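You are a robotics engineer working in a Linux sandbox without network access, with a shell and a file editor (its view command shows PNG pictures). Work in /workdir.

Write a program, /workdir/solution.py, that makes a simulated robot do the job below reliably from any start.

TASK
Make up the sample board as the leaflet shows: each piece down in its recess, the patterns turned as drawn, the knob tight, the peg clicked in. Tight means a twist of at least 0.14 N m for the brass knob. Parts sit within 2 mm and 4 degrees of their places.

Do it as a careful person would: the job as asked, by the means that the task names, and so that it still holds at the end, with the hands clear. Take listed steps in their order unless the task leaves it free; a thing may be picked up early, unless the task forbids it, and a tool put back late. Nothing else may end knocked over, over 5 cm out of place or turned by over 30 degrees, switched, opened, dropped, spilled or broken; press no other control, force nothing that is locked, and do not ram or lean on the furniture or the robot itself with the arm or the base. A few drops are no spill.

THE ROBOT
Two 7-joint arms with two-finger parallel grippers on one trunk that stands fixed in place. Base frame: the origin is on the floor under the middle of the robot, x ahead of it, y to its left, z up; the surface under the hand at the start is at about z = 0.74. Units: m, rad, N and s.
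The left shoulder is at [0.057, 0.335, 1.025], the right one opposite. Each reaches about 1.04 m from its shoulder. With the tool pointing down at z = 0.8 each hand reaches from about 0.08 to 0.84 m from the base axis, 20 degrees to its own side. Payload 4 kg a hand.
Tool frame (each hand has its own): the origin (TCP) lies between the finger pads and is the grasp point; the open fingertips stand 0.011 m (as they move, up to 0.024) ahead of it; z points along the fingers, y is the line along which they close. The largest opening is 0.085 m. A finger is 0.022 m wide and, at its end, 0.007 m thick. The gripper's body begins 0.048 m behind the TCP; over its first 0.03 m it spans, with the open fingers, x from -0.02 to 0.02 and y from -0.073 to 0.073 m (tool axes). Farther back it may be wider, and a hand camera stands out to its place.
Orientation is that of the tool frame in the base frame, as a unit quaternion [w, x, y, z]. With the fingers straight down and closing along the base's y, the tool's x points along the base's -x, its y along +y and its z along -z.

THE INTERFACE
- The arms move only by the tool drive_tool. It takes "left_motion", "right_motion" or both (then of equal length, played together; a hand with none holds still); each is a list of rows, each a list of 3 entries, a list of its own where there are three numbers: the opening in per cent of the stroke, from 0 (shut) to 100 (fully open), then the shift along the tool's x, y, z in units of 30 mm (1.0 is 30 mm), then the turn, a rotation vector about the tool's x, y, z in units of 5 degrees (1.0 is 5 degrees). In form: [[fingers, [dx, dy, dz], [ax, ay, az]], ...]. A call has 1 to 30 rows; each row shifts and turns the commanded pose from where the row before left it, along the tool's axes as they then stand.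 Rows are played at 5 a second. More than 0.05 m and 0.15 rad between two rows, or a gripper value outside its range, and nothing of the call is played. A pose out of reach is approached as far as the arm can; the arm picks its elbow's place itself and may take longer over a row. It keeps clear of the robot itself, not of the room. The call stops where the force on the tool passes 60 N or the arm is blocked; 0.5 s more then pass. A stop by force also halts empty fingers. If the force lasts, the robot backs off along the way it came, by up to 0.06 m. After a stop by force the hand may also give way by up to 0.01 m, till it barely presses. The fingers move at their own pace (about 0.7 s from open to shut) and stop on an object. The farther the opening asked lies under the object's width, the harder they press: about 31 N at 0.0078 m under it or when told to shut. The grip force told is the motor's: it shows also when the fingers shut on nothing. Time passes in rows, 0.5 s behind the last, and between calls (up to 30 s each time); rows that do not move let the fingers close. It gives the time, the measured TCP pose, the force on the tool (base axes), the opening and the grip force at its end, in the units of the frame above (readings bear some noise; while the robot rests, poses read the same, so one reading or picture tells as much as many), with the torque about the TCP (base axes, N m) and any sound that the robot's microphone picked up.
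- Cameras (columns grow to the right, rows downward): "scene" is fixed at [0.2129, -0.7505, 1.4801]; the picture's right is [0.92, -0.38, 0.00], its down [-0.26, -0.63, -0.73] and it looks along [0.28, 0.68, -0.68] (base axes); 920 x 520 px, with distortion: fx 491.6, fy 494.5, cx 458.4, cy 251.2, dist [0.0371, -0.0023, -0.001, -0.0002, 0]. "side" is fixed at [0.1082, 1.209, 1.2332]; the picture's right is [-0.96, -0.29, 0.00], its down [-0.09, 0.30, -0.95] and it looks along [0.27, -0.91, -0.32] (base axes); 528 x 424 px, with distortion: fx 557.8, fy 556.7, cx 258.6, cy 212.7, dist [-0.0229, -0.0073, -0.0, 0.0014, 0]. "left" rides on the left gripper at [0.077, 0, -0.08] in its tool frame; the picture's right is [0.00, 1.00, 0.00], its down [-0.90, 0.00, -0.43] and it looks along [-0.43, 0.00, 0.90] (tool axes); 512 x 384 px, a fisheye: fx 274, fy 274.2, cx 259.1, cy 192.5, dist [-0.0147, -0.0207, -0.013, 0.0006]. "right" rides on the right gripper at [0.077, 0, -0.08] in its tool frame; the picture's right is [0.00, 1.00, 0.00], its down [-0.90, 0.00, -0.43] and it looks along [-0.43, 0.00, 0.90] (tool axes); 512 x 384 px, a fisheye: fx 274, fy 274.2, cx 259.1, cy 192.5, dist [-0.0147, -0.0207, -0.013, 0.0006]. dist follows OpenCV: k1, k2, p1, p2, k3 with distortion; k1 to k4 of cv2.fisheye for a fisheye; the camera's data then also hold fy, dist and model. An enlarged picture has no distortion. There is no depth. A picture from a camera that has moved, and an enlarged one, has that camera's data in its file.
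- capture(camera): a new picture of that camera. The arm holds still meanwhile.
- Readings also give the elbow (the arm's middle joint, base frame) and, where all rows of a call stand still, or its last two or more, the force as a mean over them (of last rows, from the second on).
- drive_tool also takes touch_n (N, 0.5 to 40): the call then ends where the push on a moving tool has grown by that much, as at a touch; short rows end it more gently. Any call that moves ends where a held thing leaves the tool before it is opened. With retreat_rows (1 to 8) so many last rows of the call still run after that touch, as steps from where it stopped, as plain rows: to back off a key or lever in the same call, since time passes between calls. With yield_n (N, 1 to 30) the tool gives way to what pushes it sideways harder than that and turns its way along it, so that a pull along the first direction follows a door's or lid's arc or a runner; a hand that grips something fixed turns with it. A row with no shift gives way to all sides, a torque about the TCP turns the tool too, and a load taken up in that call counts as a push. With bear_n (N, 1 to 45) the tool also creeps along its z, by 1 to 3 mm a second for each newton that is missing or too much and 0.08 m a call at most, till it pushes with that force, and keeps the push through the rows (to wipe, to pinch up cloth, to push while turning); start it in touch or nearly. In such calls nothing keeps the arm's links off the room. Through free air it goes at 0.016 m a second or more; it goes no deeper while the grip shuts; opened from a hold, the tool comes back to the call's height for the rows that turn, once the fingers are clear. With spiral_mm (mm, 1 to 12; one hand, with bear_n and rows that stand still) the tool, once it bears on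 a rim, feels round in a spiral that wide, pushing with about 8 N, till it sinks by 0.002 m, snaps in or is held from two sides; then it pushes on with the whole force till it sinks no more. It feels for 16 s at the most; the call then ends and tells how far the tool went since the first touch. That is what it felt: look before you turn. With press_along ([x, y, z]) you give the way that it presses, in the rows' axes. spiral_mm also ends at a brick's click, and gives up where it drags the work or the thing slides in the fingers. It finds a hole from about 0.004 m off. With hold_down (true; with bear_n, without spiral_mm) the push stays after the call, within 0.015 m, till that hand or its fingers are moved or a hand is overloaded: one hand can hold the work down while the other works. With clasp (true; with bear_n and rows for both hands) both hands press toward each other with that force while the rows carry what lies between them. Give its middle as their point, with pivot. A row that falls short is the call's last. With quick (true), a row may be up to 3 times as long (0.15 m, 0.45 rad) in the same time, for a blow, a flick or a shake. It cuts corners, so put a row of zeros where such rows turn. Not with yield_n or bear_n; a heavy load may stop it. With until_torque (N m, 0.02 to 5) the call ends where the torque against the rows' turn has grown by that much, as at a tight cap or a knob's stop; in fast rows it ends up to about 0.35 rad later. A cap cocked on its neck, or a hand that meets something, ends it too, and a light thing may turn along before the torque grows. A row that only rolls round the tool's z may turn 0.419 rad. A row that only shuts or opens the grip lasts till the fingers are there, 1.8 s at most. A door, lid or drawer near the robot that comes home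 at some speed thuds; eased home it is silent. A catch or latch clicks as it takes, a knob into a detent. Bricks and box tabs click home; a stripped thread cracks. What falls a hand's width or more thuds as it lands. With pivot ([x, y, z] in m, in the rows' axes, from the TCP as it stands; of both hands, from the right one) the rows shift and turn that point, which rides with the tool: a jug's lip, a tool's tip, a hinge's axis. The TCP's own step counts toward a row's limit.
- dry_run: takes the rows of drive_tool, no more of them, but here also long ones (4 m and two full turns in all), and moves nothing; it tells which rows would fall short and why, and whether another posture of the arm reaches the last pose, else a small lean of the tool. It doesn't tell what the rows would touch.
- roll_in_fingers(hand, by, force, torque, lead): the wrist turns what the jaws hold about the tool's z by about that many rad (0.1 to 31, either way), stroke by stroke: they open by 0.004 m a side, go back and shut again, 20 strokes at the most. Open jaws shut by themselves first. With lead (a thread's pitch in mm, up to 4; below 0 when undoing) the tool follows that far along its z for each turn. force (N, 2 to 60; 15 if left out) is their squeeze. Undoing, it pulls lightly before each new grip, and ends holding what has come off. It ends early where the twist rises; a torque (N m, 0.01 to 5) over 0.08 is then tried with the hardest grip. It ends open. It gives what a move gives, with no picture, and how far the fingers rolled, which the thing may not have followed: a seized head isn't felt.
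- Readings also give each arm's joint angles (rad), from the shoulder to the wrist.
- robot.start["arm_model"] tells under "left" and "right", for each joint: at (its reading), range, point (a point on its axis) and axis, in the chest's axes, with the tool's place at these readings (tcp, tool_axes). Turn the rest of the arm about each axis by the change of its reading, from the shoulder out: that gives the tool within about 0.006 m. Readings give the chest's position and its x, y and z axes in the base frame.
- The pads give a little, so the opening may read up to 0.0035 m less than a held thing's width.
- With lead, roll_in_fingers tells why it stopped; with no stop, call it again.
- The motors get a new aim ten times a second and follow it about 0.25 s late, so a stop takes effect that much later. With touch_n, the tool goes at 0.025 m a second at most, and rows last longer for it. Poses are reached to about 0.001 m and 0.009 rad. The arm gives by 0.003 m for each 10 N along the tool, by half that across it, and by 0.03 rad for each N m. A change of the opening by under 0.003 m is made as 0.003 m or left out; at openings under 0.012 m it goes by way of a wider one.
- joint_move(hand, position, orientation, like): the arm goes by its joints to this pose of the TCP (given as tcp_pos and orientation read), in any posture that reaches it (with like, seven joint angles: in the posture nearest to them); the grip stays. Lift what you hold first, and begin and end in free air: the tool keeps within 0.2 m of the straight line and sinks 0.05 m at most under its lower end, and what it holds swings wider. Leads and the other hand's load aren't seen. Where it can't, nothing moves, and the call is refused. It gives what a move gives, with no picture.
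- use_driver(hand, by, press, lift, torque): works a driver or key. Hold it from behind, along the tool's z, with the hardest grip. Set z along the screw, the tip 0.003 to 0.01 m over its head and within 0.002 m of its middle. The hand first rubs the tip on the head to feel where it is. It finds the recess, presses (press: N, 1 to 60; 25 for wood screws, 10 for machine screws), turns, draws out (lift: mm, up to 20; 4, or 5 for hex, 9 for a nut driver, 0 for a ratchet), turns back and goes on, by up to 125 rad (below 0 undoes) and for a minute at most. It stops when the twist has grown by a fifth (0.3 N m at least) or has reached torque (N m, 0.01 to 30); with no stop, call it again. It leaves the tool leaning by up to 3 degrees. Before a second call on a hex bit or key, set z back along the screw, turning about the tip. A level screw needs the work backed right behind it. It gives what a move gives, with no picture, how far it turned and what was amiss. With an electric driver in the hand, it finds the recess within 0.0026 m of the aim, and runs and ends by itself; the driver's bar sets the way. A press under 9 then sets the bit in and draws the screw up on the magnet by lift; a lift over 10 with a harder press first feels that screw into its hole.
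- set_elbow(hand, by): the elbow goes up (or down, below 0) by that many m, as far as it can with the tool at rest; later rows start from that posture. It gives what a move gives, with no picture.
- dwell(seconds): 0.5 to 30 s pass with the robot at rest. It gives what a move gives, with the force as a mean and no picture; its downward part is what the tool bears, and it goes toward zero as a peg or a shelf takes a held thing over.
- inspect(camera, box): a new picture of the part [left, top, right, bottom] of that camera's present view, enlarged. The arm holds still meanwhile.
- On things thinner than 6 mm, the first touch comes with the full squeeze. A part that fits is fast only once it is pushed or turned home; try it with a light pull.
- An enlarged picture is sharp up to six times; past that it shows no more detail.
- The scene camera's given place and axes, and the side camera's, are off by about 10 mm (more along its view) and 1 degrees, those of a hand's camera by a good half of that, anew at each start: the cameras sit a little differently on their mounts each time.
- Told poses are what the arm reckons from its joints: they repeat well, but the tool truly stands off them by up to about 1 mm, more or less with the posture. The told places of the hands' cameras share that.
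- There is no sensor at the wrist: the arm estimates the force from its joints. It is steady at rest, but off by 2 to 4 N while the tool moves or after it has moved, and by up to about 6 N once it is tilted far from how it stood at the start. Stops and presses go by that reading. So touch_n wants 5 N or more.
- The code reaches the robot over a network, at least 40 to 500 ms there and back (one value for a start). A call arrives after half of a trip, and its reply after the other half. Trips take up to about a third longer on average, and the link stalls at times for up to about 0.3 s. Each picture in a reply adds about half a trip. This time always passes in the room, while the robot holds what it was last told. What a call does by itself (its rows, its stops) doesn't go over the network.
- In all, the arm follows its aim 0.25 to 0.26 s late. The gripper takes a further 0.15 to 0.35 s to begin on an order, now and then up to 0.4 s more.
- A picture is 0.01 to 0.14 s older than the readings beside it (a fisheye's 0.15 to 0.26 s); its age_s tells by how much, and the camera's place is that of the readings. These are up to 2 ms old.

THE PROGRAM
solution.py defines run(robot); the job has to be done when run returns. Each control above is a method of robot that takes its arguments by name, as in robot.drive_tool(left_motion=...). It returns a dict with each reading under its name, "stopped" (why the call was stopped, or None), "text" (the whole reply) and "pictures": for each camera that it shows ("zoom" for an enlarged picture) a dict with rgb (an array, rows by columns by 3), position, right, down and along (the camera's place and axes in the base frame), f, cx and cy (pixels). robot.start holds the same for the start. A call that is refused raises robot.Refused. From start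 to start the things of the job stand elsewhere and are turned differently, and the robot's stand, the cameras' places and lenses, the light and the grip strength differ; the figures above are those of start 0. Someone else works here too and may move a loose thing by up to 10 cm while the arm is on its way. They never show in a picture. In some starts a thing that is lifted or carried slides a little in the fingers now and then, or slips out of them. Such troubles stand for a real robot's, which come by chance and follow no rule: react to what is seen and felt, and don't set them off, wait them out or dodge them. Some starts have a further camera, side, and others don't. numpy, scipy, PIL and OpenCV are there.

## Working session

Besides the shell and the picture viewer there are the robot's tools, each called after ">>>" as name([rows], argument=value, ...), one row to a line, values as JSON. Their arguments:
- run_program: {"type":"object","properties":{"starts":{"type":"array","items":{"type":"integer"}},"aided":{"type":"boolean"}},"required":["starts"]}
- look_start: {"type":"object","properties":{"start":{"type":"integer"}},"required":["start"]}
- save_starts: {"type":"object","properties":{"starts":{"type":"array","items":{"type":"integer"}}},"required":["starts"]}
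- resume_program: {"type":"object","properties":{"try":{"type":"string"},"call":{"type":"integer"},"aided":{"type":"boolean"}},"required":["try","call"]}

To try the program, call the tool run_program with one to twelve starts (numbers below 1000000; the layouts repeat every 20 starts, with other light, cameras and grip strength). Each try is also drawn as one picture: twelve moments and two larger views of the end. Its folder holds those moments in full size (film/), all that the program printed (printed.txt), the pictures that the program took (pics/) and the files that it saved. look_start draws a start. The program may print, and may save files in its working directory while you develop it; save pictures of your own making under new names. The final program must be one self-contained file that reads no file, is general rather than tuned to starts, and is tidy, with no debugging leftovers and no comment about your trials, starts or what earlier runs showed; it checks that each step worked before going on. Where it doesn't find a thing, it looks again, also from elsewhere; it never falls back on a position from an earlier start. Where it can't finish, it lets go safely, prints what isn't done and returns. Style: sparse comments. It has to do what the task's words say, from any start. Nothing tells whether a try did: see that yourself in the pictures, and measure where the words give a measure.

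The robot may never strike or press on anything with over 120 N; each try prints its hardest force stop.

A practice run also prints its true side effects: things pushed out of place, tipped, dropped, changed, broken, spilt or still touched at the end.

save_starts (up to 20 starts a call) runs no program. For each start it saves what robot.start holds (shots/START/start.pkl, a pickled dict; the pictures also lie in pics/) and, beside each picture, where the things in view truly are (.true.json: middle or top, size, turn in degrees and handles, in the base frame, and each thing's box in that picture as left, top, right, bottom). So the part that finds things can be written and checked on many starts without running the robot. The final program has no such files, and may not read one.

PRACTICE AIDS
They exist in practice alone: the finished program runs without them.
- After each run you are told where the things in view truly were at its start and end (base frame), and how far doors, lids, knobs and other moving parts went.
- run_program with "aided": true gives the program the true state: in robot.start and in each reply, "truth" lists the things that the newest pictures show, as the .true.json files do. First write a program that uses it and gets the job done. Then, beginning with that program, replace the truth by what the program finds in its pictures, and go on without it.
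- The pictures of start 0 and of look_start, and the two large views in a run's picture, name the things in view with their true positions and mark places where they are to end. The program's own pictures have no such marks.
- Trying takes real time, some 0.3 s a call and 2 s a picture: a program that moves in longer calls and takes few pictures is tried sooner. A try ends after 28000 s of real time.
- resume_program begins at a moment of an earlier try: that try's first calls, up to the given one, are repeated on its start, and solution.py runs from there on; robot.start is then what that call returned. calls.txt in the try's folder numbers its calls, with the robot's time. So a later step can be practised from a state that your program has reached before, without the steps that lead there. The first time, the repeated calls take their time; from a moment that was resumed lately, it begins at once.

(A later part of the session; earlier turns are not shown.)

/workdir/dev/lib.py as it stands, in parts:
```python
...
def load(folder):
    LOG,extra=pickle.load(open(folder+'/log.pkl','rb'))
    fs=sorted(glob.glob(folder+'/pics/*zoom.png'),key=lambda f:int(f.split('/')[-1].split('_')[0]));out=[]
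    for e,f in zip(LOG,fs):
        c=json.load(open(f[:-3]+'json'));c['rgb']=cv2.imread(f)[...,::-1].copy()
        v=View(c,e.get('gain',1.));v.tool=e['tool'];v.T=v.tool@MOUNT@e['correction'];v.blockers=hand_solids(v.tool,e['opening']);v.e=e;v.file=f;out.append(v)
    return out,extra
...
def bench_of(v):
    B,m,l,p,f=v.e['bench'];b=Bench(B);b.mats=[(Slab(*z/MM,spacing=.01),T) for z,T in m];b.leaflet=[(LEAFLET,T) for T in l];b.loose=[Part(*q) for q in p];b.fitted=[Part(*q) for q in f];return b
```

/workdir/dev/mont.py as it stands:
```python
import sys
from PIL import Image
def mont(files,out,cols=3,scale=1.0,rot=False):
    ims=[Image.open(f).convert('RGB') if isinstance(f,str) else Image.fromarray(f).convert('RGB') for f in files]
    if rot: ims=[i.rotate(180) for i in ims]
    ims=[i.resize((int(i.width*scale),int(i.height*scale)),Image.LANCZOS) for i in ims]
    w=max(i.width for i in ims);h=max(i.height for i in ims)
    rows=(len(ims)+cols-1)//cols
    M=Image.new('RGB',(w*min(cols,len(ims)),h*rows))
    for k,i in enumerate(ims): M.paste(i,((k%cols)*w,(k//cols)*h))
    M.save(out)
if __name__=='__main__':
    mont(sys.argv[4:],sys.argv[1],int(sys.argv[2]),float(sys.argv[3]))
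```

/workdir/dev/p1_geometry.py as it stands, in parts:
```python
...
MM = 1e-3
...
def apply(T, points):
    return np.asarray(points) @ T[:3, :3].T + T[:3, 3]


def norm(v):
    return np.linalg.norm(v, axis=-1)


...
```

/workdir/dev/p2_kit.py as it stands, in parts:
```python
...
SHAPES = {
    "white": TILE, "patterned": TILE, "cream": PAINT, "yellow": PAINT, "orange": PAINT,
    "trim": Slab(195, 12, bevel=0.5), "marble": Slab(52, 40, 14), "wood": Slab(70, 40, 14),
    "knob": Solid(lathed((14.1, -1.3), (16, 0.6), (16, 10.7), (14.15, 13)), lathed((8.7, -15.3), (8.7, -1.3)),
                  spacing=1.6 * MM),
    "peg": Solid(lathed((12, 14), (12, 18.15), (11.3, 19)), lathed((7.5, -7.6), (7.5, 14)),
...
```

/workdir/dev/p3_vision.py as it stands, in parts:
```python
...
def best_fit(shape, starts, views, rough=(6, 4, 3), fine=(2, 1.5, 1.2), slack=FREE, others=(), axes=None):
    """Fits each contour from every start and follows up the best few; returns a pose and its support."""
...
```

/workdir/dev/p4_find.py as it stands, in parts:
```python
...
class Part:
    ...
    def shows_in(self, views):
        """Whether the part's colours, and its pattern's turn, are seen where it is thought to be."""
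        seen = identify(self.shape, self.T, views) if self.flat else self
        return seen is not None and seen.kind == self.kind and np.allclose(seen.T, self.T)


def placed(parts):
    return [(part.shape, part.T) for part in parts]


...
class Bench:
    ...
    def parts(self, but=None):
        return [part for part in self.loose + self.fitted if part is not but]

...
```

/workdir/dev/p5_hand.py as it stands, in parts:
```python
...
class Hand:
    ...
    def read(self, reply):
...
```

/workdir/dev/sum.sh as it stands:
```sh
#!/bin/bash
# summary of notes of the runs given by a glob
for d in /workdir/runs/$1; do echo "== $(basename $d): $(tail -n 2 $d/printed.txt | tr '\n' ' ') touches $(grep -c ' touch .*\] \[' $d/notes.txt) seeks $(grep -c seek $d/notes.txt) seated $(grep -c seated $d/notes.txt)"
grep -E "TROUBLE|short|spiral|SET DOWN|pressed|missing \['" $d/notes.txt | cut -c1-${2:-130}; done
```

```bash
cd /workdir/dev && cat p7_job.py debug.py
```

```text
# ---------------------------------------------------------------- the job

def reconcile(sightings, guess, height):
    """The correction of a camera's mount, and the pose of the board, on which several sightings agree."""
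    def misfit(x):
        correction, board = nudged(np.eye(4), x[:6]), nudged(guess, x[6:])
        errors = [apply(told @ correction @ seen, patch) - apply(board, patch) for told, seen, patch in sightings]
        return np.r_[np.ravel(errors) / MM, x[:6] / 0.02, (board[2, 3] - height) / 1e-5, board[:2, 2] / 1e-4]

    best = least_squares(misfit, np.zeros(12), x_scale=1e-3)
    note('reconcile', np.abs(best.fun[:-9]).max(), nudged(guess, best.x[6:])[:3, 3] / MM, best.x[:6] / MM)  #D
    if np.abs(best.fun).max() > 2.5:
        raise Trouble("the board has been moved")
    return nudged(np.eye(4), best.x[:6]), nudged(guess, best.x[6:])


class Job:
    def __init__(self, robot):
        self.robot = robot
        self.hands = [Hand(robot, name) for name in ("left", "right")]
        self.steps = [[Slot(*entry) for entry in step] for step in STEPS]
        self.bench = Bench(shift(0.5, 0, 0.74 + BOARD_HEIGHT) @ turn(-90 * DEG * Z))
        self.unsure = None

    def park(self, hand):
        if not hand.parked:
            place = hand.shoulder + (0.3, 0.21 * hand.side, -0.02)
            self.travel(hand, hand.over(place, np.clip(hand.last_joint, -2.5, 2.5)))
            hand.parked = True

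    def use(self, hand):
        self.park(self.hands[hand is self.hands[0]])
        hand.parked = False

    def lifted(self, hand, T, like=()):
        """The pose, raised until the hand clears all parts in it, or in all the poses given."""
        low = min(lowest(hand.solids(P)) for P in like or [T])
        return shift(z=max(0, self.bench.board[2, 3] + 0.038 - low)) @ T

    def travel(self, hand, goal):
        """Takes the hand to a pose, over the parts and round the leaflet."""
        bench = self.bench
        start, end = self.lifted(hand, hand.aim), self.lifted(hand, goal)
        first, options = len(hand.route([start])), []
        for back in (0, 0.05, 0.1, 0.15, 0.2):
            via = [shift(*-back * bench.board[:3, 1]) @ T for T in (start, end)]
            via = [hand.within_reach(self.lifted(hand, T, hand.route([start] + via)[first:]), 0.728) for T in via]
            room = min(gap(hand.solids(T), bench.leaflet) for T in hand.route([start] + via)[first:] + [end])
            options.append((back / 50 - room, back, via))
            if room > 0.015:
                break
        hand.move(start, *min(options)[2], end, goal)

    # ------------------------------------------------------------ getting to know the bench

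    def seek_board(self):
        """Looks for the board from high above, and from elsewhere if need be; returns the picture that shows it."""
        bench = self.bench
        for aside in ((0, 0, 0), (-0.1, -0.12, 0), (-0.1, 0.12, 0), (0.08, 0, 0)):
            tag('seek')  #D
            view, = self.close_looks(bench.board[:3, 3] + aside, 0.25, 1)
            T, support = bench.find_board(view, 0.22, 40)
            note('seek', support, (T - bench.board)[:3, 3] / MM); keep(board=T)  #D
            if support > 0.55:
                bench.move_board(T)
                return view
        raise Trouble("the board was not found")

    def sight_board(self, hand, stances):
        """The board from the next stance that shows it: the camera's told pose, the board's in the camera, a patch of it."""
        bench = self.bench
        middle = bench.board[:3, 3] + 0.04 * unit((hand.shoulder - bench.board[:3, 3]) * (1, 1, 0))
        for roll, dx, dy in stances:
            hand.width = STROKE
            hand.move(hand.over(middle + (0.055 * dx, 0.055 * dy * hand.side, 0.13), hand.side * roll * DEG))
            tag('cal')  #D
            view = hand.look(apply(hand.at, 0.13 * Z), 0.11)
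            T, support = bench.find_board(view, 0.035, 2)
            keep(board=T)  #D
            if support > 0.8:
                points = raster(T, 0.13, 0.13, 5 * MM)
                hand.greys.append(sample(view.rgb, view.project(points))[view.sees(points)])
                return view.tool @ MOUNT, inv(view.T) @ T, apply(inv(T), hand.at[:3, 3]) * (1, 1, 0) + slab(120, 120, 0)
        raise Trouble("the board is not where it was")

    def calibrate(self, hand):
        """Finds how the hand's camera sits on its mount, and where exactly the board is."""
        bench = self.bench
        self.use(hand)
        stances = iter(((-135, -1, -1), (-45, 1, 1), (45, -1, 1), (135, 1, -1), (90, 0, 0), (0, -1, 0)))
        sightings = [self.sight_board(hand, stances) for _ in range(3)]
        _, board = reconcile(sightings, bench.board, bench.board[2, 3])
        spot = apply(board, (-0.08 * hand.side, -0.079, tip_length(0)))
        touch = tool_pose(spot, heading(-hand.side * board[:3, 0]))
        hand.width = 0
        hand.move(backed(touch, 0.06), backed(touch, 0.018))
        felt = hand.feel(backed(touch, -0.012))
        height = hand.at[2, 3] - tip_length(0)
        hand.move(backed(touch, 0.08))
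        if not felt:
            raise Trouble("the board was not felt")
        hand.correction, bench.board = reconcile(sightings + [self.sight_board(hand, stances)], board, height)

    def sweep(self, hand, spread=1.0):
        """Pictures of the hand's side of the table."""
        self.use(hand)
        hand.width, views = STROKE, []
        for dx, dy in ((0.11, 0.24), (0, 0.24), (-0.11, 0.24), (-0.11, 0.42), (0, 0.42), (0.11, 0.42)):
            place = self.bench.board[:3, 3] + (dx * spread, (0.33 + (dy - 0.33) * spread ** 2) * hand.side, 0.26)
            self.travel(hand, hand.over(place, -hand.side * 150 * DEG / spread))
            views.append(hand.look(apply(hand.at, (-0.01, 0, 0.26)), 0.2))
        return views

    def close_looks(self, place, radius, count=2):
        """Pictures of a place from near by and from different sides."""
        hand = min(self.hands, key=lambda h: (not h.part, norm(h.shoulder - place) + 0.08 * h.parked))
        self.use(hand)
        if not hand.part:
            hand.width = STROKE
        views, facings = [], []
        for _ in range(count):
            options = []
            for facing, higher in itertools.product(np.arange(0, 360, 15) * DEG, (0, 0.06, 0.15)):
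                wish = tool_pose(place + 0.025 * compass(facing) + (0.04 + radius + higher) * Z, facing)
                tool = hand.within_reach(wish)
                cost = (min(hand.strain(tool), 20) + (norm((tool - wish)[:3, 3]) + higher) / 0.03
                        + abs(hand.posture(tool)[2] - hand.last_joint) / 3
                        + sum(3 * max(0, 1.9 - abs(wrap(facing - f))) for f in facings))
                options.append((cost, tool, facing))
            choice = cheapest(options, lambda T, _: 0 if gap(hand.solids(T), self.bench.leaflet) > 0.012 else np.inf)
            if not choice:
                raise Trouble("the leaflet is in the way")
            facings.append(choice[1])
            self.travel(hand, choice[0])
            views.append(hand.look(place, radius))
        return views

    def locate(self, kind, place):
        """Looks closely for the knob or the peg at a place; tells whether it is there."""
        tag('locate', kind=kind, place=place)  #D
        T, support = self.bench.find_round(kind, place, self.close_looks(place, 0.05), 0.024)
        note('  locate', kind, support, T[:3, 3] / MM, tilt(T) / DEG, (T[:3, 3] - place) / MM); keep(fit=T)  #D
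        if support > 0.42:
            self.bench.loose.append(Part(kind, T))
        return support > 0.42

    def take_stock(self, plans, views):
        self.bench.find_slabs(plans, views)
        for kind in LYING:
            if kind in self.bench.missing():
                any(self.locate(kind, place) for place in self.bench.leads(kind, plans[0], views))
        note('missing', self.bench.missing())  #D

    def explore(self):
        views, boards = [], []
        self.seek_board()
        for hand in sorted(self.hands, key=lambda h: h.parked):
            if not self.attempt(self.calibrate, hand):
                self.seek_board()
                self.calibrate(hand)
            views += self.sweep(hand)
            boards.append(self.bench.board)
        plan = Plan(views, boards[0], 0.62, 0.36)
        self.bench.find_leaflet(plan, views)
        self.bench.find_mats(plan, boards)
        self.take_stock([plan], views)

    def search_near(self, place):
        frame = shift(*place[:2], self.bench.board[2, 3])
        if BOARD.distance(apply(inv(self.bench.board), frame[:3, 3])) < 0.02:
            self.seek_board()
        tag('near', place=place)  #D
        views = self.close_looks(frame[:3, 3], 0.16, 3)
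        self.take_stock([Plan(views, shift(z=higher) @ frame, 0.22, 0.22) for higher in (0, 15 * MM)], views)

    def search_table(self, spread):
        views, board = [self.seek_board()], self.bench.board
        tag('table')  #D
        views += self.close_looks(board[:3, 3], 0.18)
        for hand in sorted(self.hands, key=lambda h: h.parked):
            views += self.sweep(hand, spread)
        self.take_stock([Plan(views, board, 0.75, 0.4), Plan(views, shift(z=15 * MM) @ board, 0.2, 0.2)], views)

    # ------------------------------------------------------------ moving parts

    def pick(self, hand, part, hold):
        bench, place = self.bench, part.place
        self.use(hand)
        note('PICK', hand.name, part.kind, place / MM, 'lean', hold.lean, hold.cost)  #D
        hand.width = crowding(bench, part, part.T @ hold.T, hold.width, PICK_SPARES)[1]
        self.travel(hand, backed(part.T @ hold.T, 0.05))
        tag('pick', kind=part.kind, T=part.T)  #D
        if not bench.refind(part, hand.look(place, 0.03 + part.shape.size.max() / 2)):
            raise Trouble(f"the {part.kind} is no longer where it was", place)
        grip = part.T @ hold.T
        tightness, opening = crowding(bench, part, shift(z=0.5 * MM) @ grip, hold.width, PICK_SPARES)
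        if tightness == np.inf:
            raise Trouble(f"the {part.kind} needs another hold")
        hand.width = opening
        hand.move(backed(grip, 0.035))
        touched = hand.feel(grip, force=8, step=5 * MM) and norm((hand.at - grip)[:3, 3]) > 2 * MM
        if not touched:
            hand.grip(hold.width - 9 * MM)
        note(' grip', touched, hand.opening / MM, hand.force, (hand.at - grip)[:3, 3] / MM, tightness)  #D
        if not -4.5 * MM < hand.opening - hold.width < 2.5 * MM:
            hand.grip(opening)
            hand.move(backed(grip, 0.05))
            bench.loose.remove(part)
            raise Trouble(f"the fingers did not get hold of the {part.kind}", place)
        bench.loose.remove(part)
        hand.part, hand.hold, hand.grasp = part, hold, inv(hand.at) @ part.T

    def see_held(self, hand, radius):
        """Looks how the part sits in the fingers; returns the picture and the part's pose in it."""
        shape = hand.part.shape
        tag('hover', kind=hand.part.kind, T=hand.at @ hand.grasp)  #D
        view = hand.look(apply(hand.at, hand.grasp[:3, 3] + radius / 4 * X), radius)
        starts = [view.tool @ shift(dx * MM, 0, dz * MM) @ hand.grasp for dx in (0, 5, -5) for dz in (0, 4)]
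        T, support = best_fit(shape, starts, [view], (4, 3, 2, 1.5), (1.2, 1, 1))
        change = inv(view.tool) @ T; keep(fit=T)  #D
        note(' held', support, (change - hand.grasp)[:3, 3] / MM, rotvec(change @ inv(hand.grasp)) / DEG)  #D
        if support > 0.35:
            hand.grasp = inv(view.tool) @ T
        return view, view.tool @ hand.grasp

    def set_down(self, hand, T):
        part = hand.part
        note('SET DOWN', part.kind, T[:3, 3] / MM, tilt(T) / DEG)  #D
        self.travel(hand, shift(z=0.025) @ T @ hand.hold.T)
        self.see_held(hand, 0.03 + part.shape.size.max() / 2)
        goal = T @ inv(hand.grasp)
        hand.move(shift(z=0.015) @ goal)
        hand.feel(shift(z=-0.015) @ goal)
        note(' touch', (hand.at - goal)[:3, 3] / MM)  #D
        hand.let_go()
        self.unsure = T[:3, 3]
        hand.rise(0.05)
        if part.flat:
            self.bench.loose.append(Part(part.kind, T))
        if part.flat or self.locate(part.kind, T[:3, 3]):
            self.unsure = None

    def line_up(self, hand, seat):
        """Brings the held part over its seat; returns the board's pose as seen together with the part."""
        bench, part = self.bench, hand.part
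        for least in (0.52, 0.3):
            self.travel(hand, self.lifted(hand, bench.board @ seat @ inv(hand.grasp)))
            view, held = self.see_held(hand, 0.085 if part.flat else 0.045)
            board, support = bench.board_in(view, [(part.shape, held)])
            if support > least:
                break
            self.seek_board()
        else:
            raise Trouble(f"the place of the {part.kind} cannot be seen")
        if part.flat:
            return board
        shape, at = LANDMARKS[part.kind]
        T, _ = fit(shape, board @ at, [view], (2, 1.5, 1, 1), (2 * MM, 2 * MM) + (1e-5,) * 4, [(part.shape, held)])
        note(' landmark', _, (T - board @ at)[:3, 3] / MM); keep(board=T @ inv(at))  #D
        return T @ inv(at)

    def insert(self, hand, seat):
        """Lowers the held part until it has found its way in; returns its seat as seen."""
        part = hand.part
        rim, entered, force = FITS.get(part.kind, FITS["flat"])
        for attempt in range(4):
            seen = self.line_up(hand, seat) @ seat
            home = seen @ inv(hand.grasp)
            if crowding(self.bench, part, shift(z=2.5 * MM) @ home, hand.hold.width, (2,))[0] == np.inf:
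                raise Trouble(f"the {part.kind} has slid too far in the fingers")
            hand.move(shift(z=rim + 0.009) @ home)
            hand.feel(shift(z=entered - 9 * MM) @ home, force=force)
            note(' touch', (hand.at - home)[:3, 3] / MM, rotvec(hand.at @ inv(home)) / DEG, hand.force)  #D
            if hand.at[2, 3] - home[2, 3] > entered and attempt >= SPIRAL:
                hand.feel_round(force)
                note(' spiral', (hand.at - home)[:3, 3] / MM, rotvec(hand.at @ inv(home)) / DEG, hand.force)  #D
            if hand.at[2, 3] - home[2, 3] < entered:
                return seen
        raise Trouble(f"the {part.kind} does not go in", home[:3, 3])

    def tighten(self, hand, seat):
        """Screws the knob, which sits loosely on the stud, down until it is tight."""
        shape, tight = SHAPES["knob"], False
        for _ in range(10):
            tag('screw', kind='knob', T=seat)  #D
            view = hand.look(seat[:3, 3], 0.045)
            starts = [shift(z=height * MM) @ seat for height in (0, 3, 6, 9)]
            T, support = best_fit(shape, starts, [view], (3, 2, 1.5), (1.2, 1, 1), (1 * MM, 1 * MM, 0.01, 0.1, 0.1, 0.1))
            height = T[2, 3] - seat[2, 3]
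            note(' screw', support, (T - seat)[:3, 3] / MM, tilt(T) / DEG, tight); keep(fit=T)  #D
            if support < 0.4 or tight and height < 2 * MM:
                return tight
            hand.move(shift(z=height) @ seat @ hand.hold.T)
            if tight:
                hand.roll(-1, 2 * TIGHT)
            tight = hand.roll(2, TIGHT)
        return False

    def click(self, seat):
        """Presses on the peg's head with shut fingers; tells whether it clicked."""
        top = seat[:3, 3] + (SHAPES["peg"].size[2] / 2 + tip_length(0)) * Z
        options = [(hand.strain(tool) + hand.parked + abs(hand.posture(tool)[2] - hand.last_joint) / 3, hand, tool)
                   for hand in self.hands for tool in (tool_pose(top, a * DEG) for a in range(0, 360, 30))]
        choice = cheapest(options, lambda _, tool: crowding(self.bench, None, tool, 0, (1,))[0])
        if not choice:
            return False
        hand, tool = choice
        self.use(hand)
        hand.width, hand.heard = 0, ""
        self.travel(hand, backed(tool, 0.015))
        hand.feel(backed(tool, -0.014), backed(tool, 0.01), force=30)
        note(' pressed', (hand.at - tool)[:3, 3] / MM, hand.heard)  #D
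        hand.rise(0.05)
        return clicked(hand)

    def is_seated(self, part, views):
        """Whether the views show the part lying true in its place on the board."""
        bench = self.bench
        others = placed(bench.parts(but=part))
        T, support = best_fit(part.shape, [part.T], views, (4, 3, 2, 1.5), (1.2, 1, 1), (2 * MM, 2 * MM, 5 * MM, 0.2, 0.2, 0.05), others)
        expected = np.mean([apply(bench.board_in(v, [(part.shape, T)])[0] @ inv(bench.board) @ part.T, part.shape.corners)
                            for v in views], axis=0)
        off = apply(T, part.shape.corners) - expected
        note(' seated', support, off.mean(0) / MM, off[:, 2].max() / MM, tilt(T) / DEG, part.shows_in(views)); keep(fit=T)  #D
        return support > 0.45 and norm(off.mean(0)) < 2.5 * MM and off[:, 2].max() < 2.5 * MM and part.shows_in(views)

    def checks_out(self, part, views):
        radius = 0.04 + part.shape.size.max() / 2
        tag('check', kind=part.kind, T=part.T)  #D
        return self.is_seated(part, views) or self.is_seated(part, self.close_looks(part.place, radius))

    def fit_part(self, hand, slot, seat):
        bench = self.bench
        part = Part(slot.kind, bench.board @ seat)
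        hand.heard = ""
        seen = self.insert(hand, seat)
        hand.let_go()
        self.unsure = part.place
        fast = self.tighten(hand, seen) if part.kind == "knob" else part.flat or clicked(hand)
        hand.rise(0.05)
        tag('check', kind=part.kind, T=part.T)  #D
        if not self.checks_out(part, [hand.look(part.place, 0.04 + part.shape.size.max() / 2)]):
            raise Trouble(f"the {part.kind} is not down in its place", part.place)
        if not (fast or part.kind == "peg" and self.click(part.T)):
            raise Trouble(f"the {part.kind} is not fast", part.place)
        slot.part, self.unsure = part, None
        bench.fitted.append(part)

    # ------------------------------------------------------------ the steps

    def advance(self, slots, idle):
        """Makes one move toward filling one of the slots."""
        bench, kind = self.bench, slots[0].kind
        planner = Planner(bench, self.hands, slots)
        if holding := [hand for hand in self.hands if hand.part]:
            self.put_aside(holding[0], planner)
        elif self.unsure is not None:
            place, self.unsure = self.unsure, None
            self.search_near(place)
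        elif not any(part.kind == kind for part in bench.loose):
            self.search_table(1 + 0.15 * ((idle + 1) % 4))
        elif not (self.act(planner) or self.act(Planner(bench, self.hands, slots, daring=True))):
            part = next(part for part in bench.loose if part.kind == kind)
            bench.loose.remove(part)
            raise Trouble(f"the {kind} cannot be taken hold of", part.place)

    def act(self, planner):
        """Fits a part, or else prepares for that; tells whether either could be planned."""
        if choice := planner.direct():
            hand, part, hold, slot, seat = choice
            self.pick(hand, part, hold)
            self.fit_part(hand, slot, seat)
        elif choice := planner.preparation():
            part, hand, hold, T = choice
            self.pick(hand, part, hold)
            self.set_down(hand, T)
        return bool(choice)

    def put_aside(self, hand, planner):
        choice = planner.detour(hand.part, [(0, hand, hand.hold)])
        self.set_down(hand, choice[2] if choice else hand.part.T)

    def attempt(self, action, *arguments):
        """Carries an action out; tells whether it went without trouble."""
        try:
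            action(*arguments)
            return True
        except (Trouble, self.robot.Refused) as trouble:
            note('TROUBLE', trouble)  #D
            print(f"Setback: {trouble}")
            if getattr(trouble, "place", None) is not None:
                self.unsure = trouble.place
            return False

    def fill(self, slots):
        """Fills slots of one kind, for as long as there is progress."""
        idle = 0
        while (empty := [slot for slot in slots if not slot.part]) and idle < 16:
            self.attempt(self.advance, empty, idle)
            idle = 0 if any(slot.part for slot in empty) else idle + 1

    def review(self, slots):
        """Looks over the board and takes note of any part that is no longer in its place."""
        bench = self.bench
        views = [self.seek_board()]
        tag('review')  #D
        views += self.close_looks(bench.board[:3, 3], 0.17)
        for slot in slots:
            if slot.part and not self.checks_out(slot.part, views):
                print(f"Setback: the {slot.kind} has left its place")
                bench.fitted.remove(slot.part)
                self.unsure, slot.part = slot.part.place, None

    def complete(self, slots):
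        for _ in range(3):
            for _, group in itertools.groupby(slots, key=lambda slot: slot.kind):
                self.fill(list(group))
            if not all(slot.part for slot in slots):
                break
            if self.attempt(self.review, slots) and all(slot.part for slot in slots):
                return True
        return False

    def withdraw(self, hand):
        """Puts down what the hand may still hold where it came from, and takes the hand out of the way."""
        if hand.part:
            self.set_down(hand, hand.part.T)
        self.park(hand)

    def work(self):
        slots, done = [], any(self.attempt(self.explore) for _ in range(3))
        for step in self.steps:
            if ONLY: step = [slot for slot in step if slot.kind in ONLY]  #D
            slots += step
            if not step: continue  #D
            done = done and self.complete(slots)
        for hand in 2 * sorted(self.hands, key=lambda h: not h.part):
            self.attempt(self.withdraw, hand)
        left = [slot.kind for slot in slots if not slot.part] or ["the last check"]
        print("The sample board is made up." if done else f"Not done: {', '.join(left)}.")


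def clicked(hand):
    return "snap" in hand.heard or "click" in hand.heard


def run(robot):
    job = Job(robot)
    JOBS.append(job)  #D
    job.work()


import pickle, time, traceback
np.set_printoptions(precision=1, suppress=True, linewidth=200)
LOG, JOBS, TAG, NOTES = [], [], {}, []
CLOCK = [0.0]
ONLY = None
SPIRAL = 0
def note(*items):
    NOTES.append('%5.0f ' % CLOCK[0] + ' '.join('%.2f' % i if isinstance(i, (float, np.floating)) else str(i) for i in items))
def tag(name, **more):
    TAG.clear(); TAG.update(more, tag=name)
def keep(**more):
    LOG[-1].update(more)
_look, _read, _run = Hand.look, Hand.read, run
def look(self, point, radius):
    v = _look(self, point, radius)
    b = JOBS[0].bench
    LOG.append(dict(TAG, hand=self.name, tool=v.tool, opening=self.opening, correction=self.correction, gain=v.gain, time=CLOCK[0],
                    bench=b and (b.board, [(m.size, T) for m, T in b.mats], [T for _, T in b.leaflet], [(p.kind, p.T) for p in b.loose], [(p.kind, p.T) for p in b.fitted])))
    return v
def read(self, reply):
    _read(self, reply); CLOCK[0] = reply['time_s']
    lines = [l for l in reply['text'].splitlines() if not l.startswith(('left_', 'right_', 'chest', 'time_s', 'left joints', 'right joints'))]
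    text = ' / '.join(lines)
    if 'changed by as much' in text: text = text.replace(reply['stopped'] or '', 'TOUCH')
    if text and CLOCK[0] > 0: TEXTS.append('%5.0f ' % CLOCK[0] + text)
TEXTS = []
Hand.look, Hand.read = look, read
def run(robot):
    t0 = time.process_time()
    try:
        _run(robot)
    except Exception:
        print(traceback.format_exc()[-700:])
    finally:
        print('sim %.0f cpu %.0f' % (CLOCK[0], time.process_time() - t0))
        pickle.dump((LOG, None), open('log.pkl', 'wb'))
        open('notes.txt', 'w').write('\n'.join(NOTES) + '\n')
        open('texts.txt', 'w').write('\n'.join(TEXTS) + '\n')
```

```bash
cd /workdir/dev && ./sum.sh '012_*' | head -70; cat lib.py | head -80; cat t43.py
```

```text
== 012_start23: Not done: marble, wood, knob, peg. sim 764 cpu 70  touches 18 seeks 16 seated 37
  156 TROUBLE the trim is not down in its place
  291 TROUBLE the white slipped out of the fingers
  354  spiral [-0.4 -0.2  0.5] [-0.4 -0.6 -2.2] [-0.9  1.5  1.7]
  370 TROUBLE the white has slid too far in the fingers
  370 SET DOWN white [ 534.1 -450.8  754.8] 0.00
  417  spiral [0.8 0.8 3.5] [-1.   0.5  0.1] [-11.   -1.3   5.8]
  418   short right [ 4.1 -1.6 -1.6] [ 0.   0.2 -0.3] None [-0.1  1.1 -1.1  1.5  0.9  1.1  0.5] [ 54.7  85.5 130.4  11.1]
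  440  spiral [ 0.  -0.8  0.2] [1.1 0.2 1.5] [-2.1 -0.8  6.4]
  634  spiral [ 0.2 -1.5 -0.1] [1.2 0.1 1.8] [-8.2  1.1  3.7]
  658  spiral [-0.2  1.8  0.1] [-0.1 -0.4 -0.3] [-0.1  1.6  2. ]
  690  spiral [-0.7 -2.9 -0.1] [ 1.  -0.2 -0.2] [ 0.6  1.2 -0.4]
  735 TROUBLE the board was not found
  747 TROUBLE the board was not found
  759 TROUBLE the board was not found
== 012_start28: Not done: white, cream, yellow, patterned, patterned, patterned, patterned, marble, wood, knob, peg. sim 1929 cpu 246  touches 16 seeks 263 seated 50
  183 TROUBLE the white slipped out of the fingers
  267  spiral [-0.8 -1.9 -0.4] [ 0.6 -0.4  0.4] [ 1.6 -1.1  1.5]
  315  spiral [ 0.4  2.1 -0.8] [-0.7  0.5  0.4] [0.1 1.2 1.1]
  398 TROUBLE the orange slipped out of the fingers
  476 TROUBLE the patterned slipped out of the fingers
  624 TROUBLE the board was not found
  645 TROUBLE the board was not found
  666 TROUBLE the board was not found
  688 TROUBLE the board was not found
  711 TROUBLE the board was not found
  734 TROUBLE the board was not found
  757 TROUBLE the board was not found
  778 TROUBLE the board was not found
  799 TROUBLE the board was not found
  820 TROUBLE the board was not found
  841 TROUBLE the board was not found
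  863 TROUBLE the board was not found
  884 TROUBLE the board was not found
  906 TROUBLE the board was not found
  928 TROUBLE the board was not found
  949 TROUBLE the board was not found
  970 TROUBLE the board was not found
  992 TROUBLE the board was not found
 1012 TROUBLE the board was not found
 1032 TROUBLE the board was not found
 1054 TROUBLE the board was not found
 1074 TROUBLE the board was not found
 1096 TROUBLE the board was not found
 1116 TROUBLE the board was not found
 1136 TROUBLE the board was not found
 1157 TROUBLE the board was not found
 1177 TROUBLE the board was not found
 1199 TROUBLE the board was not found
 1217 TROUBLE the board was not found
 1238 TROUBLE the board was not found
 1258 TROUBLE the board was not found
 1277 TROUBLE the board was not found
 1298 TROUBLE the board was not found
 1318 TROUBLE the board was not found
 1339 TROUBLE the board was not found
 1358 TROUBLE the board was not found
 1377 TROUBLE the board was not found
 1396 TROUBLE the board was not found
 1415 TROUBLE the board was not found
 1435 TROUBLE the board was not found
 1454 TROUBLE the board was not found
 1476 TROUBLE the board was not found
 1497 TROUBLE the board was not found
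 1518 TROUBLE the board was not found
 1538 TROUBLE the board was not found
 1558 TROUBLE the board was not found
 1579 TROUBLE the board was not found
 1601 TROUBLE the board was not found
 1620 TROUBLE the board was not found
import glob,sys,pickle,json,time
for _f in sorted(glob.glob('/workdir/dev/p[0-9]*_*.py')): exec(compile(open(_f).read(),_f,'exec'))
note=lambda *a:None
keep=tag=lambda *a,**k:None
sys.path.insert(0,'/workdir/dev')
from mont import mont
np.set_printoptions(precision=2,suppress=True,linewidth=170)
def truth(s):
    seen={}
    for f in glob.glob(f'/workdir/shots/{s%20}/pics/*.true.json'):
        for t in json.load(open(f))['things']: seen[(t['name'],tuple(t['centre']))]=t
    return list(seen.values())
def draw(view,items,im=None,k=1):
    im=cv2.resize(view.rgb,None,fx=k,fy=k,interpolation=cv2.INTER_CUBIC) if im is None else im
    for it in items:
        shape,T=it[:2];col=it[2] if len(it)>2 else (255,0,0)
        p,_=shape.edges(apply(inv(T),view.eye))
        for u,v in (view.project(apply(T,p))+.5)*k-.5:
            if 0<=u<im.shape[1]-1 and 0<=v<im.shape[0]-1: cv2.circle(im,(int(round(u)),int(round(v))),1 if k>1 or view.f>600 else 0,col,-1)
    return im
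def load(folder):
    LOG,extra=pickle.load(open(folder+'/log.pkl','rb'))
    fs=sorted(glob.glob(folder+'/pics/*zoom.png'),key=lambda f:int(f.split('/')[-1].split('_')[0]));out=[]
    for e,f in zip(LOG,fs):
        c=json.load(open(f[:-3]+'json'));c['rgb']=cv2.imread(f)[...,::-1].copy()
        v=View(c,e.get('gain',1.));v.tool=e['tool'];v.T=v.tool@MOUNT@e['correction'];v.blockers=hand_solids(v.tool,e['opening']);v.e=e;v.file=f;out.append(v)
    return out,extra
def survey(s):
    return load(glob.glob(f'/workdir/runs/00[567]_start{s}')[0])
def crop(view,items,half=55,k=2.5):
    im=draw(view,items,k=k);c=np.round(view.project(items[0][1][:3,3])*k).astype(int);h=int(half*k)
    return cv2.getRectSubPix(im,(2*h,2*h),(float(c[0]),float(c[1])))
def balanced(s):
    V,B=survey(s)
    for h in B:
        if h not in('left','right'): continue
        P=raster(B[h],.13,.13,.005)
        g=0.37*255/np.median(np.vstack([sample(v.rgb,v.project(P))[v.sees(P)] for v in V if v.e['tag']=='cal' and v.e['hand']==h]),axis=0)
        for v in V:
            if v.e['hand']==h: v.gain=g
    return V,B
def planpic(plan,bench):
    im=np.clip(cv2.cvtColor(plan.lab,cv2.COLOR_Lab2RGB)*290,0,255).astype('u1')
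    px=lambda P:(apply(inv(plan.frame),P)[...,:2]/plan.step+np.array(plan.seen.shape[::-1])//2).round().astype(np.int32)
    for sh,T in bench.solids():
        for part in sh.parts: cv2.polylines(im,[cv2.convexHull(px(apply(T,part)))],True,(255,0,0))
    for p in bench.loose:
        if p.kind=='patterned': cv2.circle(im,tuple(px(apply(p.T,(.02,.02,0)))),3,(0,0,255),-1)
    im=im[::-1].copy()
    for p in bench.loose:
        u,v=px(p.place);cv2.putText(im,p.kind[:2]+'%d'%(tilt(p.T)/DEG),(u-14,len(im)-v+4),0,.38,(0,0,200) if p.kind!='peg' else (0,255,255))
    return im
def bench(s):
    B,m,l,p=pickle.load(open(f'/tmp/bench{s}.pkl','rb'));b=Bench(B);b.mats=[(Slab(*z/MM,spacing=.01),T) for z,T in m];b.leaflet=[(LEAFLET,T) for T in l];b.loose=[Part(*q[:2]) for q in p];return b
def bench_of(v):
    B,m,l,p,f=v.e['bench'];b=Bench(B);b.mats=[(Slab(*z/MM,spacing=.01),T) for z,T in m];b.leaflet=[(LEAFLET,T) for T in l];b.loose=[Part(*q) for q in p];b.fitted=[Part(*q) for q in f];return b
exec(open('lib.py').read())
from scipy.stats import norm as N
rows=pickle.load(open('/tmp/rows.pkl','rb'))
def ev(name,f):
    S,F,K,ll=[],[],[],0
    for n,t,k,e,d,A,B,P,eye,R in rows:
        if k in('trim','marble') or A[1]<.5: continue
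        T=f(A,B,P,eye);o=[(q-(d-apply(T,-.006*Z))/MM)@R for q in e]
        (F if e[0][2]>2.3 else K).append(o[0])
        if len(e)>1 and e[1][2]<1.5: S.append(o[1])
        p=np.prod(N.cdf((.95-o[0][:2])/.4)-N.cdf((-.95-o[0][:2])/.4))*.9+.02
        ll+=np.log(p if e[0][2]<2.3 else 1-p)
    print(name,'ll %.1f'%ll,'spiral',np.mean(S,0),np.std(S,0),'ok',np.mean(K,0),np.std(K,0),'fail',np.mean(F,0),np.std(F,0))
pick=lambda A,B:A[0] if A[1]>B[1]+.1 else B[0]
sane=lambda A,B:A[0] if A[1]>B[1]+.1 or norm(rotvec(A[0]@inv(B[0])))<3*DEG else B[0]
for s in(0,.005,.01,.015):
    ev('B %.3f'%s,lambda A,B,P,eye:shift(*s*(eye-P[:3,3]))@pick(A,B))
    ev('A %.3f'%s,lambda A,B,P,eye:shift(*s*(eye-P[:3,3]))@sane(A,B))
def dead(lo,hi,w,extra=0):
    def f(A,B,P,eye):
        T=w(A,B);r=unit(P[:3,3]-eye);return shift(*-r*(extra*MM+np.clip((T-P)[:3,3]@r,lo*MM,hi*MM)))@T
    return f
ev('dead B',dead(-.5,2.5,pick));ev('dead B0',dead(0,2,pick));ev('dead A',dead(0,2,sane));ev('dead B+',dead(0,2.5,pick,.4));ev('dead B.5',dead(.5,2.5,pick))
```

View /workdir/start0/pics/000_scene.png

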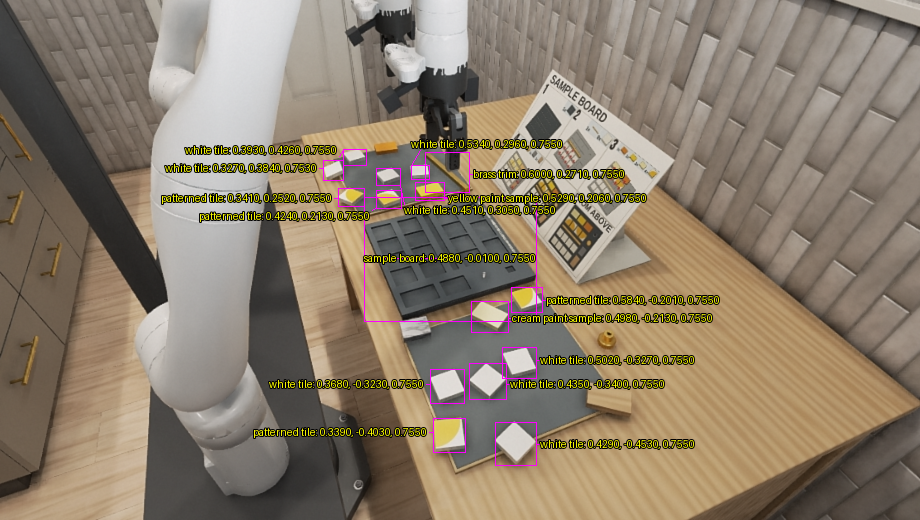

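```bash
cd /workdir/dev && cat t42.py | head -60; grep -h "seated" ../runs/012_*/notes.txt | awk '{print $3}' | sort -n | awk '{a[NR]=$1} END{print NR, a[1],a[int(NR*.02)+1],a[int(NR*.1)],a[int(NR*.5)]}'
```

```text
import sys;sys.argv=['','x']
exec(open('t38.py').read())
rows=[];prev=None
for name,v,ev in data():
    k=v.e['kind'];shape=SHAPES[k];g=inv(v.tool)@v.e['T']
    if k in LYING or not ev: continue
    if prev and prev[0]==(name,len(v.e['bench'][4])) and v.e['time']-prev[2]<24: g=prev[1]
    a=np.abs(g[1,:3]).argmax();g=nudged(g,np.r_[0,-g[1,3],0,swing(g[:3,a]*np.sign(g[1,a]),Y)]);prev=((name,len(v.e['bench'][4])),g,v.e['time'])
    starts=[v.tool@shift(dx*MM,0,dz*MM)@g for dx in(0,5,-5) for dz in(0,4)]
    B,A=[best_fit(shape,starts,[v],(4,3,2,1.5),(1.2,1,1),(.02,.0005,.02,.005,s,.01),axes=v.tool) for s in (.008,.5)]
    b=bench_of(v);T,su=b.board_in(v,[(shape,B[0])])
    p=apply(inv(b.board),v.e['fit'][:3,3])*(1,1,0);d=(apply(T,p)-apply(v.e['board'],p)+apply(v.e['fit'],-.006*Z))
    rows.append((name,v.e['time'],k,ev,d,A,B,v.tool@g,v.eye,turn(heading(v.tool[:3,0])*Z)[:3,:3]))
pickle.dump(rows,open('/tmp/rows.pkl','wb'))
181 0.43 0.60 0.80 0.90
```

```bash
cd /workdir/dev && cat > t44.py <<'E'
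exec(open('lib.py').read())
rows=[]
for d in sorted(glob.glob('../runs/01[012]_*')):
    V,_=load(d);seen=set()
    for v in V:
        e=v.e
        if e.get('tag')!='check' or not e.get('bench'): continue
        key=tuple(e['T'][:3,3].round(3))
        if key in seen: continue
        seen.add(key)
        b=bench_of(v);p=Part(e['kind'],e['T']);o=placed(b.parts())
        T,s=best_fit(p.shape,[p.T],[v],(4,3,2,1.5),(1.2,1,1),(2*MM,2*MM,5*MM,.2,.2,.05),o)
        L,sl=best_fit(p.shape,[p.T],[v],(3,2,1.5),(1.2,1,1),(2*MM,2*MM,.2*MM,1e-3,1e-3,.02),o)
        off=(apply(T,p.shape.corners)-apply(p.T,p.shape.corners))/MM
        rows.append((p.kind,s,sl,norm((L-p.T)[:2,3])/MM,norm(off.mean(0)[:2]),off.mean(0)[2],off[:,2].max(),np.ptp(off[:,2]),p.shows_in([v])))
for k in SHAPES:
    a=np.array([r[1:] for r in rows if r[0]==k],float)
    if len(a): print(k,len(a),'\n min',a.min(0),'\n med',np.median(a,0),'\n max',a.max(0),'ds',(a[:,0]-a[:,1]).max())
E
export OMP_NUM_THREADS=1 OPENBLAS_NUM_THREADS=1; python3 t44.py
```

```text
white 74 
 min [ 0.    0.    0.    0.   -0.97 -0.76  0.    1.  ] 
 med [ 0.91  0.9   1.02  1.02 -0.01  0.24  0.37  1.  ] 
 max [0.97 0.97 3.04 2.85 0.79 3.1  6.02 1.  ] ds 0.11065647908662346
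patterned 32 
 min [ 0.    0.    0.    0.   -1.07 -0.94  0.    0.  ] 
 med [0.91 0.91 0.82 0.87 0.05 0.24 0.31 1.  ] 
 max [0.98 0.96 2.77 2.21 0.99 3.17 5.67 1.  ] ds 0.04552124400664925
cream 8 
 min [0. 0. 0. 0. 0. 0. 0. 1.] 
 med [0.91 0.89 0.94 1.02 0.67 0.81 0.28 1.  ] 
 max [0.96 0.95 2.04 2.36 0.91 3.62 5.45 1.  ] ds 0.1069398918189397
yellow 8 
 min [0. 0. 0. 0. 0. 0. 0. 1.] 
 med [0.92 0.9  0.61 0.97 0.84 0.98 0.3  1.  ] 
 max [0.93 0.92 1.27 1.46 1.59 3.48 4.04 1.  ] ds 0.06894200754226165
orange 7 
 min [0.92 0.9  0.33 0.25 0.51 0.53 0.01 1.  ] 
 med [0.92 0.91 0.64 0.86 0.68 0.76 0.2  1.  ] 
 max [0.97 0.96 1.78 1.96 1.25 1.38 0.29 1.  ] ds 0.021632627333035725
trim 9 
 min [ 0.89  0.89  0.16  0.16 -2.13 -0.4   0.59  1.  ] 
 med [ 0.95  0.93  0.71  0.72 -0.53  0.46  1.71  1.  ] 
 max [0.97 0.96 1.31 1.43 0.42 1.23 3.44 1.  ] ds 0.023628392107901464
marble 3 
 min [ 0.67  0.52  0.47  0.68 -1.49  0.13  0.13  1.  ] 
 med [0.84 0.84 1.27 1.25 0.07 0.63 0.17 1.  ] 
 max [0.89 0.9  1.92 1.56 0.54 1.35 5.68 1.  ] ds 0.15231481264475255
wood 3 
 min [ 0.94  0.9   0.71  0.85 -1.22 -1.11  0.17  1.  ] 
 med [0.95 0.95 1.03 1.   0.11 0.2  0.21 1.  ] 
 max [0.95 0.95 1.58 1.8  0.43 0.54 0.22 1.  ] ds 0.04189363444221672
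knob 5 
 min [ 0.86  0.87  0.04  0.21 -0.17 -0.01  0.15  1.  ] 
 med [0.88 0.88 0.45 0.6  0.28 0.38 0.24 1.  ] 
 max [0.89 0.89 1.76 1.78 0.73 0.86 0.31 1.  ] ds 0.006243646855523699
peg 4 
 min [ 0.57  0.54  0.64  0.1  -0.27  0.19  0.26  1.  ] 
 med [0.64 0.62 1.2  0.47 0.87 1.09 0.43 1.  ] 
 max [0.72 0.7  1.93 1.59 1.52 1.65 0.93 1.  ] ds 0.05398528695795379
```

```bash
cd /workdir/dev && sed -i 's/^        rows.append((p.kind,s,sl/        if s<.5 or np.ptp(off[:,2])>2.5: print(d[-11:],round(e["time"]),p.kind,round(s,2),round(sl,2),off[:,2].max().round(1),np.ptp(off[:,2]).round(1),round(norm(v.eye-p.place),3),any(np.allclose(q.T,p.T) for q in b.fitted))\n&/' t44.py && export OMP_NUM_THREADS=1 OPENBLAS_NUM_THREADS=1 && python3 t44.py | grep start
```

```text
/010_start0 473 marble 0.67 0.52 1.3 5.7 0.186 False
/010_start4 156 trim 0.95 0.93 -0.4 3.4 0.175 False
/011_start7 136 trim 0.9 0.89 0.6 3.2 0.172 False
012_start23 566 yellow 0.93 0.86 3.5 3.8 0.172 False
012_start28 517 patterned 0.89 0.9 2.8 5.6 0.168 False
012_start28 565 white 0.0 0.0 0.0 0.0 0.208 True
012_start28 569 white 0.0 0.0 0.0 0.0 0.206 True
012_start28 576 cream 0.0 0.0 0.0 0.0 0.214 True
012_start28 580 yellow 0.0 0.0 0.0 0.0 0.214 True
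012_start28 585 patterned 0.0 0.0 0.0 0.0 0.208 True
012_start28 590 patterned 0.0 0.0 0.0 0.0 0.208 True
012_start28 595 patterned 0.0 0.0 0.0 0.0 0.207 True
012_start28 600 patterned 0.0 0.0 0.0 0.0 0.207 True
012_start31 357 white 0.89 0.88 2.7 5.6 0.168 False
012_start33 500 yellow 0.92 0.89 2.8 4.0 0.174 False
012_start33 655 patterned 0.9 0.88 3.0 5.5 0.173 False
012_start36 223 white 0.89 0.89 2.5 5.8 0.167 False
012_start36 276 white 0.89 0.92 2.4 5.3 0.167 False
012_start36 306 white 0.89 0.88 2.3 6.0 0.173 False
012_start39 174 white 0.9 0.87 2.9 5.8 0.181 False
012_start39 224 white 0.88 0.77 3.1 5.7 0.176 False
012_start39 413 cream 0.87 0.76 3.6 5.4 0.166 False
012_start39 497 patterned 0.9 0.86 3.2 5.7 0.18 False
```

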